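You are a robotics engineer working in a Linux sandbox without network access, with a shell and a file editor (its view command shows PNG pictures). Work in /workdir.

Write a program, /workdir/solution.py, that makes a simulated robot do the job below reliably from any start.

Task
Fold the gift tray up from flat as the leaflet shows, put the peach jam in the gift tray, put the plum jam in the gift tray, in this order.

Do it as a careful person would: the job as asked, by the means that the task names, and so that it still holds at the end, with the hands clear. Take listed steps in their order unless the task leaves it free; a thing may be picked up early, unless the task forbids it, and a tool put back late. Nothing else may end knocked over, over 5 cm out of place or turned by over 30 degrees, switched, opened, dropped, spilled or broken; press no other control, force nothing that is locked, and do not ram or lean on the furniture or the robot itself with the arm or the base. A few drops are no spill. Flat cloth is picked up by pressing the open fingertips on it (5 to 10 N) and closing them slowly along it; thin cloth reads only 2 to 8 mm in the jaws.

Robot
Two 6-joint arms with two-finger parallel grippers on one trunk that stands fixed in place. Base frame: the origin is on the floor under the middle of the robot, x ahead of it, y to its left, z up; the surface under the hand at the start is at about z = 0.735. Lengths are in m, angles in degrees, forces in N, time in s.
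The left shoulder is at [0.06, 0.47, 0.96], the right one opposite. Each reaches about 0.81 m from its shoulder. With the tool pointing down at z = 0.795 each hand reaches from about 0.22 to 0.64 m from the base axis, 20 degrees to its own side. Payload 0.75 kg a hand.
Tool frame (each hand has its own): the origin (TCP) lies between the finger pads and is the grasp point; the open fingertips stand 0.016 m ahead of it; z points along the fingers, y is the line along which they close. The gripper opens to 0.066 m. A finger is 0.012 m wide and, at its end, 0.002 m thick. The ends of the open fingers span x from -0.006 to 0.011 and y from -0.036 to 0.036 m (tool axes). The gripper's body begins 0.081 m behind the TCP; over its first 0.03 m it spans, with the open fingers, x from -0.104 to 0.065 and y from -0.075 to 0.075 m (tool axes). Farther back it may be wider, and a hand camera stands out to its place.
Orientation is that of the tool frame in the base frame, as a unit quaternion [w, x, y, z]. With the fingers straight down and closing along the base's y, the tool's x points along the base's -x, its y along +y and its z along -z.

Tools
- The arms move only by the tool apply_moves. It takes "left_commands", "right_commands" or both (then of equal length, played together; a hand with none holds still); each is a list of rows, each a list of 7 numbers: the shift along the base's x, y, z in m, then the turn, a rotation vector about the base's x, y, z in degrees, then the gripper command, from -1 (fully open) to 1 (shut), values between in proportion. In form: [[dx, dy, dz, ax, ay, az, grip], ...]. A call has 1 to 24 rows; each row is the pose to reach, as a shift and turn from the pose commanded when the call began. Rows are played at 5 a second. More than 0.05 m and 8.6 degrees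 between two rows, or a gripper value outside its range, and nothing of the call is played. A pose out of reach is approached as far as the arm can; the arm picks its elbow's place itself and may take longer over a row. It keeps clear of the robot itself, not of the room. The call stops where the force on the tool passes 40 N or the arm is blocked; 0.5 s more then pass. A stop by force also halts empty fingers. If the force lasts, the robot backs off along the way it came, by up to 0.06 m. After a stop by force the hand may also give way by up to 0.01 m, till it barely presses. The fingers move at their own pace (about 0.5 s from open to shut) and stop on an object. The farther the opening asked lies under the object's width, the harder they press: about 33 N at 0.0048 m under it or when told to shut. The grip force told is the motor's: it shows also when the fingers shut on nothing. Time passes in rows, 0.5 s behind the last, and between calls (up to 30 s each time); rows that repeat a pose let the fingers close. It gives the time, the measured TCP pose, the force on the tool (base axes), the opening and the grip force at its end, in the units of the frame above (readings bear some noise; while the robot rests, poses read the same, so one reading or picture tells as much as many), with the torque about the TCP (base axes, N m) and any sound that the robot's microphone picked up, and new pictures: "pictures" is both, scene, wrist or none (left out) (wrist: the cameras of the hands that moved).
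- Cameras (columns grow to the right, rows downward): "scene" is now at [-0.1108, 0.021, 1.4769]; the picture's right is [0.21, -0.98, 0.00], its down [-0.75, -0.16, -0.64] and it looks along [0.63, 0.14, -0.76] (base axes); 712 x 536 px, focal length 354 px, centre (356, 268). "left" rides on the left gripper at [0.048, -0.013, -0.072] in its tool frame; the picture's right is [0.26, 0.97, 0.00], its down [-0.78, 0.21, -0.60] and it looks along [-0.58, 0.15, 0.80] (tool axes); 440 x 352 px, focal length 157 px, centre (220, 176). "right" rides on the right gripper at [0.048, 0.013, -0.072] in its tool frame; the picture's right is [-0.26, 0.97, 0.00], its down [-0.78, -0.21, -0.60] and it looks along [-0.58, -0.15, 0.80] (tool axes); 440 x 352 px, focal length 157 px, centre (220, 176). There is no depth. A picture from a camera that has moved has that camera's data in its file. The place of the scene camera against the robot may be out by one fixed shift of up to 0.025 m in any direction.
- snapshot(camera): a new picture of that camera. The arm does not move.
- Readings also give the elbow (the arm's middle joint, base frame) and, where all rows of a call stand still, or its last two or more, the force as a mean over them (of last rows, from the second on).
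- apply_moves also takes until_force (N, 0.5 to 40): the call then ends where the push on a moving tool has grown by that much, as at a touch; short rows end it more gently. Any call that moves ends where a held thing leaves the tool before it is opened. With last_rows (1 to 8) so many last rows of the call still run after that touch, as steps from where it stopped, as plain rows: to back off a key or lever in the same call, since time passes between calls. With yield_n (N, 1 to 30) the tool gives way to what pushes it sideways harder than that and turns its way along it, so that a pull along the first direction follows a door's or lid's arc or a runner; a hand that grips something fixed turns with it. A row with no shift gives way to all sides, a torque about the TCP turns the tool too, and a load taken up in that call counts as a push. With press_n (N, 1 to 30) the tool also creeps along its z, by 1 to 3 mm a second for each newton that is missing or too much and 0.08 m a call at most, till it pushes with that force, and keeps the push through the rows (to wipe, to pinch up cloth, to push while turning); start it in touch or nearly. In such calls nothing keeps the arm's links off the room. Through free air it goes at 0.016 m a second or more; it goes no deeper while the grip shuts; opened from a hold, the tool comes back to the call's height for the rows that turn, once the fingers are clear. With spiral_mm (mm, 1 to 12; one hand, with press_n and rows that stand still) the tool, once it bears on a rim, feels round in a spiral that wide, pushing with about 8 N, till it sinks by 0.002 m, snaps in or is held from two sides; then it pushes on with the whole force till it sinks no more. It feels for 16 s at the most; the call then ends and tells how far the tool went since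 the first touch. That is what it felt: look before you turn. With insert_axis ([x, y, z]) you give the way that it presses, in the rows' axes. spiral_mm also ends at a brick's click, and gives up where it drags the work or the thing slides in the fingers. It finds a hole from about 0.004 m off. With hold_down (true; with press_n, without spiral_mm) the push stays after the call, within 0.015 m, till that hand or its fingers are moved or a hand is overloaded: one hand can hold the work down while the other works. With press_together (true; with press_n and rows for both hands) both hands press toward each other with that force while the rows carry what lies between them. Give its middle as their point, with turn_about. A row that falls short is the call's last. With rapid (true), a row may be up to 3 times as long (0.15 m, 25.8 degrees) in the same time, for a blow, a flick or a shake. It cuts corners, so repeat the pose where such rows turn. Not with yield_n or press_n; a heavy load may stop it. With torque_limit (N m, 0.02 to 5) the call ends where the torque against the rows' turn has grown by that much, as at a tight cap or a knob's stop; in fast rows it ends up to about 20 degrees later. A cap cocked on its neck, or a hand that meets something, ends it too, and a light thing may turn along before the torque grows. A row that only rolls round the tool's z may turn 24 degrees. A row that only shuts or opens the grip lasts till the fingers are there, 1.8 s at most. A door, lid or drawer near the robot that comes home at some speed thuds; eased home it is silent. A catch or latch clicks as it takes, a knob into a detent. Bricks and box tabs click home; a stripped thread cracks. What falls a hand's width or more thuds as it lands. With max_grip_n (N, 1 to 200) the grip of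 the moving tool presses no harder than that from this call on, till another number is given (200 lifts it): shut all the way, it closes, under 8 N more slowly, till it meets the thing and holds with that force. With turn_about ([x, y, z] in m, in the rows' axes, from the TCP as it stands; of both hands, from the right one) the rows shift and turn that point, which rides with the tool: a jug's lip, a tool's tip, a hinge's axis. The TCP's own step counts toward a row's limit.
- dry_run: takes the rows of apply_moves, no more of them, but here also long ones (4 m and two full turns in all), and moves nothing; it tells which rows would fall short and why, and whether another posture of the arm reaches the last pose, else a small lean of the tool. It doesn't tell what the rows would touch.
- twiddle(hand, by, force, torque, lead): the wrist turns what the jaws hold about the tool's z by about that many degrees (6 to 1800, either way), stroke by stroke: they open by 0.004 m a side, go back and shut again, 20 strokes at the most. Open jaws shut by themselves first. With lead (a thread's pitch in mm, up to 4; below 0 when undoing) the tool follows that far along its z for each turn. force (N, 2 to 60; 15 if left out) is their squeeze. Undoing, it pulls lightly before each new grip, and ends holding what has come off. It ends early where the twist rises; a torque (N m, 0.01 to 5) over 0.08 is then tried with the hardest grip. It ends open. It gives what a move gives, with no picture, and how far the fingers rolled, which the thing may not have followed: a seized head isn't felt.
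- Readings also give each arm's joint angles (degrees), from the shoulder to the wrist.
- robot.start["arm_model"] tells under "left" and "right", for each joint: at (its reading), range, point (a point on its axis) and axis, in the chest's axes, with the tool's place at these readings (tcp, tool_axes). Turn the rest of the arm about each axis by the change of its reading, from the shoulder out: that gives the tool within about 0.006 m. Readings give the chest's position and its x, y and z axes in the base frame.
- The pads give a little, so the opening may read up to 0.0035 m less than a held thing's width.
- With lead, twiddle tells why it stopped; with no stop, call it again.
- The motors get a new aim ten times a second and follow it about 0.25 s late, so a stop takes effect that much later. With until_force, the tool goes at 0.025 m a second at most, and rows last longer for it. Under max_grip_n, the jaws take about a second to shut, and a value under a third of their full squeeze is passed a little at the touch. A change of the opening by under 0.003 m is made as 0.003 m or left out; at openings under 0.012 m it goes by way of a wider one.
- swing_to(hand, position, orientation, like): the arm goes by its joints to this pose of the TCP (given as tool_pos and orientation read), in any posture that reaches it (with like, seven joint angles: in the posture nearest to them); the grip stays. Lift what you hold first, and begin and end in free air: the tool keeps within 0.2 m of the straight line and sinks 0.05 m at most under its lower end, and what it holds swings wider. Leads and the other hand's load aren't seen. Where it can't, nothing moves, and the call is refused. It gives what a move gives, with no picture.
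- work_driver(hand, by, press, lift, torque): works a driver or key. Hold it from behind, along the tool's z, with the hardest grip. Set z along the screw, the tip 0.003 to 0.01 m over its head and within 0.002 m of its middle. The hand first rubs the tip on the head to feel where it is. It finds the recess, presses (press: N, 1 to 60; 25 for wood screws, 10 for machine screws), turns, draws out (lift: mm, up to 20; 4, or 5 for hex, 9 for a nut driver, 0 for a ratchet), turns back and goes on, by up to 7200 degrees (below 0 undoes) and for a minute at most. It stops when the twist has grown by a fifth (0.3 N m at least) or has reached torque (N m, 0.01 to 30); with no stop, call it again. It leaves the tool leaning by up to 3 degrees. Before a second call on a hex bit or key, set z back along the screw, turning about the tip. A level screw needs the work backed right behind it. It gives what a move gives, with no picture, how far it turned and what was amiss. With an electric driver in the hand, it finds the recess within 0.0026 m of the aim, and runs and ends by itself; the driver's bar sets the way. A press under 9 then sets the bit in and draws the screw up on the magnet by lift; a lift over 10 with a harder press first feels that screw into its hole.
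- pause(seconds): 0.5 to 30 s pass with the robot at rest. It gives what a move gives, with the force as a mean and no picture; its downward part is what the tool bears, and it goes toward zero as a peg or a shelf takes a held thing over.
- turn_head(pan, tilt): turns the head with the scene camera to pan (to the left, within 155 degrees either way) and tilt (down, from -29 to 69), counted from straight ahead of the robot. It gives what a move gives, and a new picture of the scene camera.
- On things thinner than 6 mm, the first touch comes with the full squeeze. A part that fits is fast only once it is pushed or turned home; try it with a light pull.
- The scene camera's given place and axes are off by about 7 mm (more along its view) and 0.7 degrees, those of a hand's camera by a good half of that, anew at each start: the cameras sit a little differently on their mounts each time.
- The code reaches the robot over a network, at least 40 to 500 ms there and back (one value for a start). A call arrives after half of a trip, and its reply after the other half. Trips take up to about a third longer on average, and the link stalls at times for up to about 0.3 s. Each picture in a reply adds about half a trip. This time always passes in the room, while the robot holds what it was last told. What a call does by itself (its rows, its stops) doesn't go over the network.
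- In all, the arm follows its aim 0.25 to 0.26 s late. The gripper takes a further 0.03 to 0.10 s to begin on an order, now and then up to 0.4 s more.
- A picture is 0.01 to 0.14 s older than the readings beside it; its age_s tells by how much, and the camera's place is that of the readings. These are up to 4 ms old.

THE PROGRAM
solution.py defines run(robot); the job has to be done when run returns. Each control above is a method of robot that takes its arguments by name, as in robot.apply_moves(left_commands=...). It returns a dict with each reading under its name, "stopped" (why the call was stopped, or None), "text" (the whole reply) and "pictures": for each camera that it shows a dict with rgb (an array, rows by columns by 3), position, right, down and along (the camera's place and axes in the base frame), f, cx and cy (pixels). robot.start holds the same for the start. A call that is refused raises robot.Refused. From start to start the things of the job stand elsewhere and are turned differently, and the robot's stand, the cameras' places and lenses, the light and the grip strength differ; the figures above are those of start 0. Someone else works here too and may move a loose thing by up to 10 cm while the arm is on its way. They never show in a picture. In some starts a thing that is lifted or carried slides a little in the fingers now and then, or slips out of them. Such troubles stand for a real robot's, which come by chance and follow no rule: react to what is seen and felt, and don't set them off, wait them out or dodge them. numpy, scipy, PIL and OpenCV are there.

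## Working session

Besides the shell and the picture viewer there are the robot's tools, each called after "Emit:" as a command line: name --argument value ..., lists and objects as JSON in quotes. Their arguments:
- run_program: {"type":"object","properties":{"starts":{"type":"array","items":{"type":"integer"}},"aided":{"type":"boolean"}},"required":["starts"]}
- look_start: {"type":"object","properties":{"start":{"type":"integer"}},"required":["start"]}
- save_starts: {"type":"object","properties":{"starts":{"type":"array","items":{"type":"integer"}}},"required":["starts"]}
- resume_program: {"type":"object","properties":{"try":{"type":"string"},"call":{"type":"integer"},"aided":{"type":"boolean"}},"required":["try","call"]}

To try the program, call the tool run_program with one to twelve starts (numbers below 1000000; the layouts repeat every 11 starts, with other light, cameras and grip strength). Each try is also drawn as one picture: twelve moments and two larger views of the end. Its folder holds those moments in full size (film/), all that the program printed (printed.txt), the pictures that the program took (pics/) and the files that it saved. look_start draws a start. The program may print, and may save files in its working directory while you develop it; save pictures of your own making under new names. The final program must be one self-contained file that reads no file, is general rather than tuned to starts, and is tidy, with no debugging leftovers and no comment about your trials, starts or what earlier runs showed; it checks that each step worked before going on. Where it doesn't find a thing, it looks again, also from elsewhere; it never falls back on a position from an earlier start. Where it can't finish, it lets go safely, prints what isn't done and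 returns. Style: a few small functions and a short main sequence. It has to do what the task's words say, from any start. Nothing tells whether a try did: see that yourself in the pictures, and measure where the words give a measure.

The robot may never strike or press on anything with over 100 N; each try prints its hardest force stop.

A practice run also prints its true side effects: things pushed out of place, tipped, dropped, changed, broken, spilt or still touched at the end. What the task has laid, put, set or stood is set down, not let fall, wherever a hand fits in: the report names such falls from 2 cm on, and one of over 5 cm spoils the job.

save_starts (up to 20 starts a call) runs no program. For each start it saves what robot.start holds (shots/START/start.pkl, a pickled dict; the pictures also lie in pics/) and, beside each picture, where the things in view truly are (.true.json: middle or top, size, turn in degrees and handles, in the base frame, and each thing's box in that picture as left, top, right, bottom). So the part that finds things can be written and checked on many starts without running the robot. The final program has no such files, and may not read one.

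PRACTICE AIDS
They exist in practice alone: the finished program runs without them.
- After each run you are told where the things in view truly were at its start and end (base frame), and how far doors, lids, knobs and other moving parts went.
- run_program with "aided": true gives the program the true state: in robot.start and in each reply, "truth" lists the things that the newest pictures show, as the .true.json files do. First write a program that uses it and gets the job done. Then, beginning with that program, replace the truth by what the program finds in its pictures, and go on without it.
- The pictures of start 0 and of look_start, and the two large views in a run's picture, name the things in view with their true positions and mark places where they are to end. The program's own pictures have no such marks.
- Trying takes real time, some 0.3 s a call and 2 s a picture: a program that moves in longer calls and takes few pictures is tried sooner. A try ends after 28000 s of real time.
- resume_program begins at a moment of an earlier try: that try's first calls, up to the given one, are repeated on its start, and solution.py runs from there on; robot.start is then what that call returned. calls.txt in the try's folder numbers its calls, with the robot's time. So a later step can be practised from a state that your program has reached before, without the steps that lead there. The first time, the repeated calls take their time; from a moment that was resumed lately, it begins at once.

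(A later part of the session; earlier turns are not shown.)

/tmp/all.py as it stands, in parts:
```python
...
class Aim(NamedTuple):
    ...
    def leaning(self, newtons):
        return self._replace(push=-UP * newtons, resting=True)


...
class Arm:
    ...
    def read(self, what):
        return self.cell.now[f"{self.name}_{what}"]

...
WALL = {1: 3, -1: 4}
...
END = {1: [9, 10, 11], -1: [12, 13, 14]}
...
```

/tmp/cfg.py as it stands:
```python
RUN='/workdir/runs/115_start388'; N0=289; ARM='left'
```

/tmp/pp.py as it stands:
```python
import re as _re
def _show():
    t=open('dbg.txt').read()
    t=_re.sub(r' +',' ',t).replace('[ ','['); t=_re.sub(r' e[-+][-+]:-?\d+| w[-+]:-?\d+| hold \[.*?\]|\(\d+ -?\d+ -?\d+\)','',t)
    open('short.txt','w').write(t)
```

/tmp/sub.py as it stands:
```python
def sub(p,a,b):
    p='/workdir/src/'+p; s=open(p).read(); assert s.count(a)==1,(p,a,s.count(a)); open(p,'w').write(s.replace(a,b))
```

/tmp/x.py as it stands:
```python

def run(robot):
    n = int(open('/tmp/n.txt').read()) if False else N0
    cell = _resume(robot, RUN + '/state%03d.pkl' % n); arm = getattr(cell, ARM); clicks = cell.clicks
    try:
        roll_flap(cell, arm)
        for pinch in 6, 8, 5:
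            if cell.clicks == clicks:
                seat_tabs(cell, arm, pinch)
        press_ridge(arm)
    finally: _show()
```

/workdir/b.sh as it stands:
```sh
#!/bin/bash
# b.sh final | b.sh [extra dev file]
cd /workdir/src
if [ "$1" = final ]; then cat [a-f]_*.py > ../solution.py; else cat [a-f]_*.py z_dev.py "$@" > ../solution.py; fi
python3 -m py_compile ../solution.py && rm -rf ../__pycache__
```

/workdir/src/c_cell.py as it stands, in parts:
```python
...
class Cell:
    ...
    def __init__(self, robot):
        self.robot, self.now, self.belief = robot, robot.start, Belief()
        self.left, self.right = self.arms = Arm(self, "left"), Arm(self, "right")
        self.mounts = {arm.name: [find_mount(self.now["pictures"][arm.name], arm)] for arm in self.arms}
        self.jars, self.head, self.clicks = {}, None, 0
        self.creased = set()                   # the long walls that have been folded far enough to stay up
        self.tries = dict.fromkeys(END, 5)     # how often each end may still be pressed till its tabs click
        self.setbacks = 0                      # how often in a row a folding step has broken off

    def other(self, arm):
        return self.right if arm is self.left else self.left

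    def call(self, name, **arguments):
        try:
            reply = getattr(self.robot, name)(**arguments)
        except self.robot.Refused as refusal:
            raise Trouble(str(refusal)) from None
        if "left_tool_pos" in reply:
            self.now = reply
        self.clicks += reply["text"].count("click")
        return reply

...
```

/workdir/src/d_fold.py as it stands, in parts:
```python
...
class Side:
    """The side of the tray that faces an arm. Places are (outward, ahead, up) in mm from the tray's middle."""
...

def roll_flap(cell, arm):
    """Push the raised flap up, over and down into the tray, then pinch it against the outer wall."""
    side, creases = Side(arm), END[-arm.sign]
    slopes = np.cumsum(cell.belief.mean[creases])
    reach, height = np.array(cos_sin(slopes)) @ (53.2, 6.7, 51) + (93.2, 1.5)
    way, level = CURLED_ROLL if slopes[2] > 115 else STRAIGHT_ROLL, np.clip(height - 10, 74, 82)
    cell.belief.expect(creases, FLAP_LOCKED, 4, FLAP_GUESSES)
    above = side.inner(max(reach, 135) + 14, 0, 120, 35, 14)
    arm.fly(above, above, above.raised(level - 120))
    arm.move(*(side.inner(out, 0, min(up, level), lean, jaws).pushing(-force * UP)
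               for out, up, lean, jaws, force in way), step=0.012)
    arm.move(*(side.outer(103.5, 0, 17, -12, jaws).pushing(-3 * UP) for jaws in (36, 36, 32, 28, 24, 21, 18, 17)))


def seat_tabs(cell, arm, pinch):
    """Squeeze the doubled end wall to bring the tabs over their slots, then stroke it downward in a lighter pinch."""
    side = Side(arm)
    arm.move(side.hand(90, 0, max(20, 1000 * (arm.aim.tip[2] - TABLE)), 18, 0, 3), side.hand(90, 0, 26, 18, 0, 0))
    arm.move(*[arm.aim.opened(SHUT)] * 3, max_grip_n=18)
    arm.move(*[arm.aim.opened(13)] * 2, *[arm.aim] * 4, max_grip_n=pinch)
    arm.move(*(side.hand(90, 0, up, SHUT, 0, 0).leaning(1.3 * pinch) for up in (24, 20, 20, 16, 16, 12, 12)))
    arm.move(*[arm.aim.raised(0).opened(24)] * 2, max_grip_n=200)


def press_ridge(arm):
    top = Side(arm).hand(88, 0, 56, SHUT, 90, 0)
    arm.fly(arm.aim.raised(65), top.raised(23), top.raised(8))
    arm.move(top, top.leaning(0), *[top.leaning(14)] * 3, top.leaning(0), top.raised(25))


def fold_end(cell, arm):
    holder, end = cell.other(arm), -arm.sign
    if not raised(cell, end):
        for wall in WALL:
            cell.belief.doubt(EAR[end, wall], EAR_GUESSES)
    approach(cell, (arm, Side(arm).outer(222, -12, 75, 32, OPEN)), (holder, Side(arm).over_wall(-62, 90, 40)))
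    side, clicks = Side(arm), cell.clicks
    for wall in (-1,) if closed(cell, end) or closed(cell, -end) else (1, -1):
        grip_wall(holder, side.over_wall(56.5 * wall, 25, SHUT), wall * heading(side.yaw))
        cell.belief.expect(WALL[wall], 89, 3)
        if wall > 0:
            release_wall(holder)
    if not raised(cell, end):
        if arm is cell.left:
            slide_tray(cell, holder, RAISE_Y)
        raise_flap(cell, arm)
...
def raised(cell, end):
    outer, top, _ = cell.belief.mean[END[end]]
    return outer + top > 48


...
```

View /workdir/runs/121_start882795/film.png

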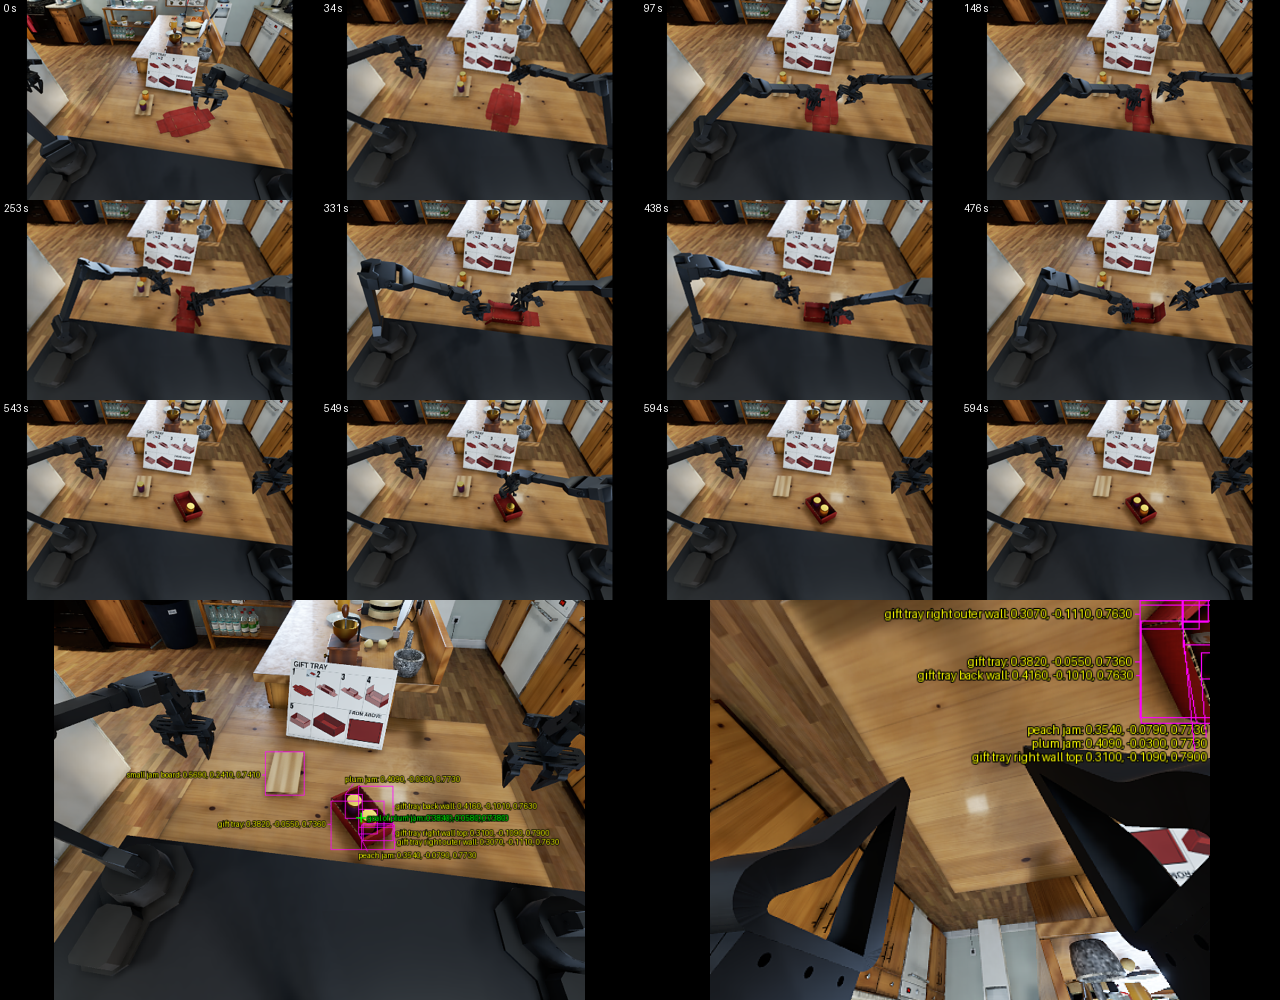

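```bash
cd /workdir; cat /tmp/st.py; sed -n 205,312p runs/121_start882795/calls.txt | awk '{printf "%s:%s:%s ", $1,$2,substr($4,1,5)} END {print ""}'; ls runs/121_start882795/pics | tail -40 | tr '\n' ' '; cat x.sh; cat v.sh
```

```text
import glob,re,sys
for d in sorted(sum((glob.glob('/workdir/runs/%s*'%p) for p in sys.argv[1:]),[])):
    try: L=[re.sub(r' +',' ',l).replace('[ ','[') for l in open(d+'/dbg.txt').read().split('\n')]
    except: continue
    out=[];n=0
    for i,l in enumerate(L):
        if l.startswith('STEP') and 'fold_end' in l:
            if out and n<4: print(d.split('start')[-1],*out)
            n+=1; out=[l.split()[3][0]]; s='-' if 'left' in l else '+'
        if not out: continue
        if 'click' in l: out.append('CLICK')
        m=re.match(r' #\d+ [lr] (seat_tabs|press_ridge) \[(.*?)\] d \[(.*?)\] F(\d+) w([\d.]+)',l)
        if m and (m[1]=='seat_tabs' and float(m[5])<12 or m[2].endswith('81')):
            g=lambda k:(re.search(re.escape(k+s)+r':(-?\d+)',l) or '00')[1]
            if m[1]=='press_ridge': out.append('R t%s'%g('t'))
            elif m[2].endswith('12'): out.append('[dz%s F%s w%s t%s i%s]'%(m[3].split()[2],m[4],m[5],g('t'),g('i')))
            elif 'seat_tabs [' in L[i-1] and not re.search(r'w\d\.',L[i-1]) or '!!' in L[i-1]: out.append('w%s t%s i%s'%(m[5],g('t'),g('i')))
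    if out and n<4: print(d.split('start')[-1],*out)
205:401.5:apply 206:404.1:pause 207:406.4:apply 208:408.4:apply 209:410.9:apply 210:412.4:apply 211:412.5:snaps 212:412.7:snaps 213:414.7:apply 214:419.7:apply 215:422.6:apply 216:423.5:swing 217:424.3:swing 218:425.2:apply 219:430.6:apply 220:433.6:apply 221:438.1:apply 222:439.9:apply 223:441.3:apply 224:441.5:snaps 225:441.6:snaps 226:441.8:snaps 227:446.7:apply 228:451.0:apply 229:451.1:snaps 230:451.3:snaps 231:451.4:snaps 232:453.6:apply 233:454.9:apply 234:455.9:apply 235:457.3:apply 236:458.3:apply 237:460.0:apply 238:463.2:apply 239:465.8:pause 240:467.4:apply 241:470.1:pause 242:472.3:apply 243:473.7:apply 244:475.5:apply 245:475.7:snaps 246:475.9:snaps 247:478.0:apply 248:482.8:apply 249:485.8:apply 250:486.7:swing 251:487.5:swing 252:488.4:apply 253:493.3:apply 254:495.1:apply 255:496.9:apply 256:498.0:apply 257:498.8:swing 258:502.9:apply 259:503.7:apply 260:504.6:swing 261:508.0:apply 262:508.1:snaps 263:508.7:snaps 264:509.1:snaps 265:513.0:apply 266:513.1:snaps 267:514.9:apply 268:516.6:apply 269:521.4:apply 270:521.5:snaps 271:521.7:snaps 272:523.0:apply 273:528.4:apply 274:532.2:apply 275:534.1:apply 276:535.7:apply 277:536.6:apply 278:537.7:swing 279:543.0:apply 280:543.1:snaps 281:543.5:snaps 282:544.0:snaps 283:544.4:snaps 284:548.7:apply 285:548.9:snaps 286:549.1:snaps 287:551.4:apply 288:555.8:apply 289:557.5:apply 290:561.9:apply 291:562.0:snaps 292:562.4:snaps 293:562.9:snaps 294:566.2:apply 295:566.4:snaps 296:568.1:apply 297:569.9:apply 298:573.5:apply 299:573.6:snaps 300:573.8:snaps 301:574.9:apply 302:580.3:apply 303:584.2:apply 304:585.6:apply 305:587.2:apply 306:588.0:apply 307:589.2:swing 308:593.8:apply 309:593.9:snaps 310:594.4:snaps 
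293_scene.json 293_scene.png 294_scene.json 294_scene.png 295_scene.json 295_scene.png 297_left.json 297_left.png 301_scene.json 301_scene.png 302_left.json 302_left.png 311_scene.json 311_scene.png 312_scene.json 312_scene.png 313_scene.json 313_scene.png 314_scene.json 314_scene.png 316_scene.json 316_scene.png 317_right.json 317_right.png 322_scene.json 322_scene.png 323_scene.json 323_scene.png 324_scene.json 324_scene.png 326_left.json 326_left.png 330_scene.json 330_scene.png 331_left.json 331_left.png 340_scene.json 340_scene.png 341_scene.json 341_scene.png #!/bin/bash
echo "RUN='/workdir/runs/$1'; N0=$2; ARM='$3'" > /tmp/cfg.py; /workdir/b.sh /tmp/pp.py /tmp/cfg.py ${4:-/tmp/x.py}
#!/bin/bash
# v.sh [run prefix or ""] [grep]: the log of a run; without a pattern only steps, looks and events
d=$(ls -d /workdir/runs/${1}* | tail -1); echo $d; cd $d
sed -E 's/ +/ /g; s/\[ /[/g; s/ \]/]/g' dbg.txt | grep -E "${2:-STEP|LOOK|TRUE|TROUBLE|!!|REFUSED|JAR}" | cut -c1-${W:-170}; tail -1 calls.txt; tail -4 printed.txt | cut -c1-200
```

```bash
cd /workdir; sed -n 1,300p runs/121_start583964/calls.txt | awk '$4=="swing_to"{printf "%s:%s ", $1,$2} END {print ""}'; cat /tmp/pp.py; cat > /tmp/x.py <<'E'

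def run(robot):
    r = robot.start
    print(r['text'][:900]); print(list(r))
    def show(tag):
        t = robot.snapshot(camera='scene')
        for g in t.get('truth') or []:
            if g['name'] == 'gift tray' or 'top' in g['name'] or 'inner' in g['name']: print(tag, g['name'], g.get('centre'), g.get('yaw'), g.get('now'))
    show('now')
E
cp /tmp/x.py solution.py
```

```text
1:1.4 2:3.2 15:26.4 18:33.0 200:421.6 201:422.6 239:497.8 240:498.8 272:563.4 291:597.6 
import re as _re
def _show():
    t=open('dbg.txt').read()
    t=_re.sub(r' +',' ',t).replace('[ ','['); t=_re.sub(r' e[-+][-+]:-?\d+| w[-+]:-?\d+| hold \[.*?\]|\(\d+ -?\d+ -?\d+\)','',t)
    open('short.txt','w').write(t)
```

Emit:
resume_program --try "121_start882795" --call 253 --aided true

```text
start 882795: the program ran to its end; ended at 494 s after 1 calls; force stops 0; side effects: gift tray front is still touched; gift tray right side is still touched; gift tray right inner is still touched; picture: runs/122_start882795/film.png
truly, at the start (base frame, m): gift tray middle [0.464, -0.081, 0.736], turned -64.0 degrees; peach jam middle [0.624, 0.245, 0.782], turned 102.0 degrees; gift tray inside top [0.468, -0.08, 0.738], turned -64.0 degrees; plum jam middle [0.515, 0.237, 0.782], turned 82.0 degrees; gift tray front wall middle [0.389, -0.118, 0.736], turned to -0.0 degrees (shut 90.0, open 0.0); gift tray left front ear middle [0.341, -0.014, 0.736], turned to -0.0 degrees (shut 90.0, open 0.0); gift tray right front ear middle [0.44, -0.22, 0.736], turned to -0.0 degrees (shut 90.0, open 0.0); gift tray left outer wall middle [0.412, 0.027, 0.736], turned to 0.0 degrees (shut 90.0, open 0.0); gift tray left wall top middle [0.399, 0.053, 0.736], turned to -0.0 degrees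 (shut 90.0, open 0.0); gift tray right outer wall middle [0.516, -0.189, 0.736], turned to 0.0 degrees (shut 90.0, open 0.0); gift tray left inner wall middle [0.386, 0.08, 0.736], turned to -0.0 degrees (shut 90.0, open 0.0); gift tray right wall top middle [0.529, -0.216, 0.736], turned to -0.0 degrees (shut 90.0, open 0.0); gift tray back wall middle [0.539, -0.045, 0.736], turned to -0.0 degrees (shut 90.0, open 0.0); gift tray right inner wall middle [0.542, -0.243, 0.736], turned to -0.0 degrees (shut 90.0, open 0.0); gift tray left back ear middle [0.488, 0.057, 0.736], turned to 0.0 degrees (shut 90.0, open 0.0); gift tray right back ear middle [0.588, -0.149, 0.736], turned to -0.0 degrees (shut 90.0, open 0.0)
truly, at the end (base frame, m): gift tray middle [0.351, -0.057, 0.744], turned -99.0 degrees; peach jam middle [0.624, 0.245, 0.782], turned 102.0 degrees; gift tray inside top [0.355, -0.057, 0.746], turned -99.0 degrees; plum jam middle [0.515, 0.237, 0.782], turned 82.0 degrees; gift tray right wall top middle [0.335, -0.142, 0.802], turned to 79.4 degrees (shut 90.0, open 0.0); gift tray right inner wall middle [0.336, -0.14, 0.777], turned to 101.0 degrees (shut 90.0, open 0.0); gift tray right outer wall middle [0.335, -0.147, 0.776], turned to 90.5 degrees (shut 90.0, open 0.0); gift tray front wall middle [0.294, -0.046, 0.768], turned to 88.7 degrees (shut 90.0, open 0.0); gift tray back wall middle [0.406, -0.064, 0.773], turned to 89.4 degrees (shut 90.0, open 0.0); small jam board middle [0.569, 0.241, 0.741], turned 94.0 degrees
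truly, parts that move: gift tray front wall turns from 90 (shut) to 0 (open) degrees: -0 at the start, -0 to 158.1 on the way, 88.7 at the end; gift tray left front ear turns from 90 (shut) to 0 (open) degrees: -0 at the start, -69.4 to 139 on the way, 89.5 at the end; gift tray right front ear turns from 90 (shut) to 0 (open) degrees: -0 at the start, -69.4 to 136.7 on the way, 90 at the end; gift tray left outer wall turns from 90 (shut) to 0 (open) degrees: 0 at the start, 0 to 90.5 on the way, 89.4 at the end; gift tray left wall top turns from 90 (shut) to 0 (open) degrees: -0 at the start, -0 to 99.2 on the way, 89.3 at the end; gift tray right outer wall turns from 90 (shut) to 0 (open) degrees: 0 at the start, 0 to 90.5 on the way, 90.5 at the end; gift tray left inner wall turns from 90 (shut) to 0 (open) degrees: -0 at the start, -0 to 100.5 on the way, 90 at the end; gift tray right wall top turns from 90 (shut) to 0 (open) degrees: -0 at the start, -0 to 99.4 on the way, 79.4 at the end
clock: 493.3
left_tool_pos: [0.298, -0.0079, 0.7725]
left_orientation: [0.115, 0.717, -0.676, 0.124]
left_wrist_force: [1.3, 2.2, 1.7]
left_wrist_torque: [0.11, 0.04, -0.32]
left_gripper_width: 0.004
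left_gripper_force: 22.9
left_joint angles: [60.4, 40.4, 0.0, 88.7, 15.0, 34.1, 142.6]
left_elbow: [0.178, 0.2619, 1.15]
right_tool_pos: [0.3328, -0.1414, 0.8138]
right_orientation: [0.012, 0.5, 0.865, -0.046]
right_wrist_force: [-1.6, -2.7, -0.5]
right_wrist_torque: [0.15, -0.04, 0.58]
right_gripper_width: 0.0288
right_gripper_force: 22.3
right_joint angles: [51.3, 30.1, 0.0, 96.0, -2.4, 58.9, 112.7]
right_elbow: [0.1859, -0.312, 1.1899]
right joints allow a turn about the tool's z of: [60.0, -290.0]
chest position: [0.0, -0.0001, 0.9601]
chest axes: [[1.0, 0.0, 0.0001], [0.0, 1.0, 0.0], [-0.0001, 0.0, 1.0]]
head pan, tilt: [7.9, 52.0]
stops so far: 1
stopped in row 22 (right hand): the arm
['stopped', 'text', 'clock', 'left_tool_pos', 'left_orientation', 'left_wrist_force', 'left_wrist_torque', 'left_gripper_width', 'left_gripper_force', 'left_joint angles', 'left_elbow', 'right_tool_pos', 'right_orientation', 'right_wrist_force', 'right_wrist_torque', 'right_gripper_width', 'right_gripper_force', 'right_joint angles', 'right_elbow', "right joints allow a turn about the tool's z of", 'chest position', 'chest axes', 'head pan, tilt', 'stops so far', 'stopped in row 22 (right hand)', 'truth', 'pictures', 'arm_model']
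now gift tray [0.351, -0.057, 0.744] -99.0 None
now gift tray right wall top [0.335, -0.142, 0.802] None 79.4
now gift tray right inner wall [0.336, -0.14, 0.777] None 101.0
now gift tray left inner wall [0.364, 0.03, 0.766] None 90.0
now gift tray left wall top [0.364, 0.035, 0.792] None 89.3
```

```bash
cd /workdir; cp dev/final_v2.py solution.py; sed -n '5,22p;232,256p' runs/121_start583964/calls.txt | awk '{printf "%s:%s:%s ", $1,$2,substr($4,1,5)} END {print ""}'; python3 /tmp/st.py 114 115 119 | cut -c1-150 | head -50
```

```text
5:9.4:apply 6:13.2:apply 7:13.3:snaps 8:13.7:snaps 9:14.0:snaps 10:16.6:apply 11:20.2:apply 12:22.1:apply 13:24.0:apply 14:25.3:apply 15:26.4:swing 16:30.7:apply 17:32.0:apply 18:33.0:swing 19:37.0:apply 20:37.1:snaps 21:40.8:apply 22:46.1:apply 232:484.1:apply 233:486.0:apply 234:486.2:snaps 235:486.5:snaps 236:488.8:apply 237:493.9:apply 238:496.9:apply 239:497.8:swing 240:498.8:swing 241:499.7:apply 242:501.0:apply 243:502.5:apply 244:505.0:apply 245:507.3:apply 246:508.6:apply 247:513.9:apply 248:517.0:apply 249:521.5:apply 250:523.4:apply 251:525.1:apply 252:525.3:snaps 253:525.5:snaps 254:525.8:snaps 255:531.7:apply 256:534.9:apply 
337 l CLICK w8.5 t81 i100 [dz13 F25 w8.7 t81 i100] R t90
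337 r w8.5 t72 i108 CLICK [dz10 F29 w8.7 t80 i100] R t88
342 l w8.5 t71 i109 CLICK [dz13 F28 w8.7 t80 i100] R t88
342 r w8.5 t78 i103 [dz11 F32 w8.5 t79 i102] w8.6 t79 i101 CLICK [dz10 F31 w8.8 t80 i100] R t88
348 l w8.3 t70 i110 [dz13 F29 w8.5 t79 i101] CLICK R t88
348 r w8.5 t71 i109 CLICK [dz9 F25 w9.0 t80 i100] R t88
372 l w8.6 t71 i109 CLICK [dz-3 F13 w9.2 t81 i99] R t88
372 r w8.6 t70 i110 CLICK [dz0 F11 w9.2 t81 i100] R t88
379327 l w8.3 t72 i108 [dz13 F30 w8.3 t72 i108] w8.6 t77 i103 CLICK [dz12 F28 w8.8 t80 i101] R t88
379327 r
379327 r CLICK R t87
941233 l w8.5 t71 i109 [dz15 F30 w8.5 t78 i102] w8.5 t79 i101 CLICK [dz11 F27 w9.0 t80 i100] R t88
941233 r w8.5 t70 i110 CLICK [dz10 F32 w8.5 t80 i100] R t87
307 l w8.7 t74 i106 CLICK [dz9 F24 w8.7 t80 i101] R t88
307 r w8.4 t70 i110 CLICK [dz1 F11 w9.1 t82 i99] R t83
310 l w8.5 t80 i100 CLICK [dz12 F32 w8.7 t80 i100] R t89
310 r w8.4 t72 i108 CLICK [dz10 F34 w8.5 t80 i101] R t88
314 l w8.3 t71 i109 [dz11 F26 w8.3 t71 i109] w8.3 t73 i107 [dz11 F33 w8.6 t78 i103] CLICK R t87
314 r w8.6 t70 i110 CLICK [dz10 F32 w8.6 t80 i100] R t87
342 l w8.5 t71 i109 CLICK [dz12 F27 w8.8 t80 i101] R t88
342 r w8.5 t71 i109 CLICK [dz11 F30 w8.8 t80 i100] R t88
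346 l w8.5 t71 i109 CLICK [dz12 F34 w8.7 t80 i100] R t88
346 r w8.5 t75 i105 CLICK [dz12 F35 w8.5 t80 i100] R t85
353 l w8.5 t71 i109 [dz13 F29 w8.5 t74 i107] w8.5 t76 i104 CLICK [dz11 F35 w8.7 t80 i101] R t88
353 r w8.5 t71 i109 CLICK [dz9 F33 w8.8 t80 i100] R t89
379327 l w8.3 t70 i110 [dz13 F31 w8.6 t76 i104] w8.6 t78 i102 CLICK [dz15 F35 w8.6 t80 i101] R t88
379327 r w8.3 t71 i109 CLICK [dz12 F35 w8.6 t80 i101] R t87
388 l w8.4 t70 i110 [dz14 F30 w8.4 t71 i109] w8.4 t70 i110 [dz12 F30 w8.4 t71 i109] R t54
388 l
388 l
307 l w8.4 t71 i109 CLICK [dz11 F26 w8.7 t80 i100] R t87
307 r w8.4 t72 i108 CLICK [dz4 F16 w9.1 t80 i100] R t88
325 l w8.6 t70 i110 CLICK [dz0 F15 w9.2 t81 i99] R t88
325 r w8.6 t74 i107 CLICK [dz2 F15 w9.2 t81 i100] R t87
376 l w8.4 t70 i110 CLICK [dz-1 F9 w9.3 t81 i100] R t83
376 r w8.6 t72 i108 CLICK [dz7 F22 w8.9 t81 i100] R t87
388 l CLICK w8.4 t80 i100 [dz14 F32 w8.8 t81 i100] R t89
388 r w8.8 t78 i102 CLICK [dz10 F29 w9.1 t80 i100] R t89
```

```bash
cd /workdir; for r in 115_start307 119_start376 115_start346 119_start325 115_start310; do echo == $r; W=200 ./v.sh $r "press_ridge" | grep press_ridge | sed -E 's/ hold.*\) /  /; s/ e[-+][-+]:-?[0-9]+//g; s/w[-+]:[0-9]+ ?//g' | cut -c1-110; done
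```

```text
== 115_start307
 #224 l press_ridge [-88 0 64] d [0 -2 -4] F6 w0.0  o-:90 t-:80 i-:99
 #225 l press_ridge [-88 0 81] d [1 0 2] F6 w0.0  o-:89 t-:88 i-:91
 #263 r press_ridge [88 0 64] d [2 -1 0] F5 w0.0  o+:90 t+:81 i+:98 o-:90 t-:88 i-:92
 #264 r press_ridge [88 0 81] d [0 -1 -1] F7 w0.0  o+:90 t+:83 i+:96 o-:90 t-:88 i-:92
== 119_start376
 #245 l press_ridge [-88 0 64] d [1 -1 0] F4 w0.0  o-:90 t-:80 i-:99
 #246 l press_ridge [-88 0 81] d [1 -1 -1] F5 w0.0  o-:90 t-:83 i-:96
 #281 r press_ridge [88 0 64] d [1 0 0] F5 w0.0  o+:90 t+:81 i+:98 o-:90 t-:83 i-:96
 #282 r press_ridge [88 0 81] d [1 -1 -2] F7 w0.0  o+:90 t+:87 i+:92 o-:90 t-:83 i-:96
== 115_start346
 #202 l press_ridge [-88 0 64] d [-1 0 -2] F5 w0.0  o-:90 t-:80 i-:99
 #203 l press_ridge [-88 0 81] d [0 0 0] F7 w0.0  o-:90 t-:88 i-:91
 #241 r press_ridge [88 0 64] d [-1 0 0] F4 w0.0  o+:90 t+:80 i+:99 o-:90 t-:88 i-:92
 #242 r press_ridge [88 0 81] d [0 -1 -1] F6 w0.0  o+:90 t+:85 i+:94 o-:90 t-:88 i-:92
== 119_start325
 #225 l press_ridge [-88 0 64] d [-1 -1 -2] F3 w0.0  o-:90 t-:81 i-:98
 #226 l press_ridge [-88 0 81] d [1 1 2] F6 w0.0  o-:90 t-:88 i-:92
 #264 r press_ridge [88 0 64] d [1 -1 -1] F4 w0.0  o+:90 t+:81 i+:98 o-:90 t-:88 i-:92
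 #265 r press_ridge [88 0 81] d [1 -1 -1] F6 w0.0  o+:90 t+:87 i+:92 o-:90 t-:88 i-:92
== 115_start310
 #199 l press_ridge [-88 0 64] d [-1 -1 -3] F3 w0.0  o-:90 t-:80 i-:99
 #200 l press_ridge [-88 0 81] d [0 -1 -1] F7 w0.0  o-:89 t-:89 i-:90
 #238 r press_ridge [88 0 64] d [1 -2 -4] F5 w0.0  o+:90 t+:80 i+:100 o-:90 t-:89 i-:90
 #239 r press_ridge [88 0 81] d [0 -1 -1] F7 w0.0  o+:90 t+:88 i+:91 o-:90 t-:89 i-:90
```

```bash
cd /workdir; cat /tmp/sub.py; python3 - <<'E'
exec(open('/tmp/sub.py').read())
sub('c_cell.py','''        self.jars, self.head, self.clicks = {}, None, 0
        self.creased = set()                   # the long walls that have been folded far enough to stay up
        self.tries = dict.fromkeys(END, 5)     # how often each end may still be pressed till its tabs click
''','''        self.jars, self.head = {}, None
        self.creased = set()                   # the long walls that have been folded far enough to stay up
        self.end, self.clicked = None, set()   # the end that is being folded; the ends whose tabs have clicked
        self.tries = dict.fromkeys(END, 5)     # how often each end may still be pressed till it is home
''')
sub('c_cell.py','''        self.clicks += reply["text"].count("click")
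''','''        if "click" in reply["text"]:
            self.clicked.add(self.end)
''')
sub('d_fold.py','''def seat_tabs(cell, arm, pinch):''','''def seat_tabs(arm, pinch):''')
sub('d_fold.py','''*[top.leaning(14)] * 3, top.leaning(0), top.raised(25))
''','''*[top.leaning(19)] * 3, top.leaning(0), top.raised(25))


def lock_end(cell, arm):
    """Seat the tabs till they click, then press the end wall down till its ridge is level."""
    cell.tries[cell.end] -= 1
    for pinch in 6, 8, 5:
        seat_tabs(arm, pinch)
        if cell.end in cell.clicked:
            break
    press_ridge(arm)
    if cell.end in cell.clicked:
        cell.tries[cell.end] = 0
''')
sub('d_fold.py','''    holder, end = cell.other(arm), -arm.sign
    if not raised(cell, end):
        for wall in WALL:''','''    holder, end = cell.other(arm), -arm.sign
    cell.end = end
    if not raised(cell, end):
        for wall in WALL:''')
sub('d_fold.py','''    side, clicks = Side(arm), cell.clicks
''','''    side = Side(arm)
''')
sub('d_fold.py','''    else:
        roll_flap(cell, arm)
    try:
        for pinch in 6, 8, 5:
            if cell.clicks == clicks:
                seat_tabs(cell, arm, pinch)
        press_ridge(arm)
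    finally:
        cell.tries[end] = cell.tries[end] - 1 if cell.clicks == clicks else 0
''','''    else:
        cell.clicked.discard(end)
        roll_flap(cell, arm)
    lock_end(cell, arm)
''')
E
./b.sh; grep -n "clicks" src/*.py
```

```text
def sub(p,a,b):
    p='/workdir/src/'+p; s=open(p).read(); assert s.count(a)==1,(p,a,s.count(a)); open(p,'w').write(s.replace(a,b))
```

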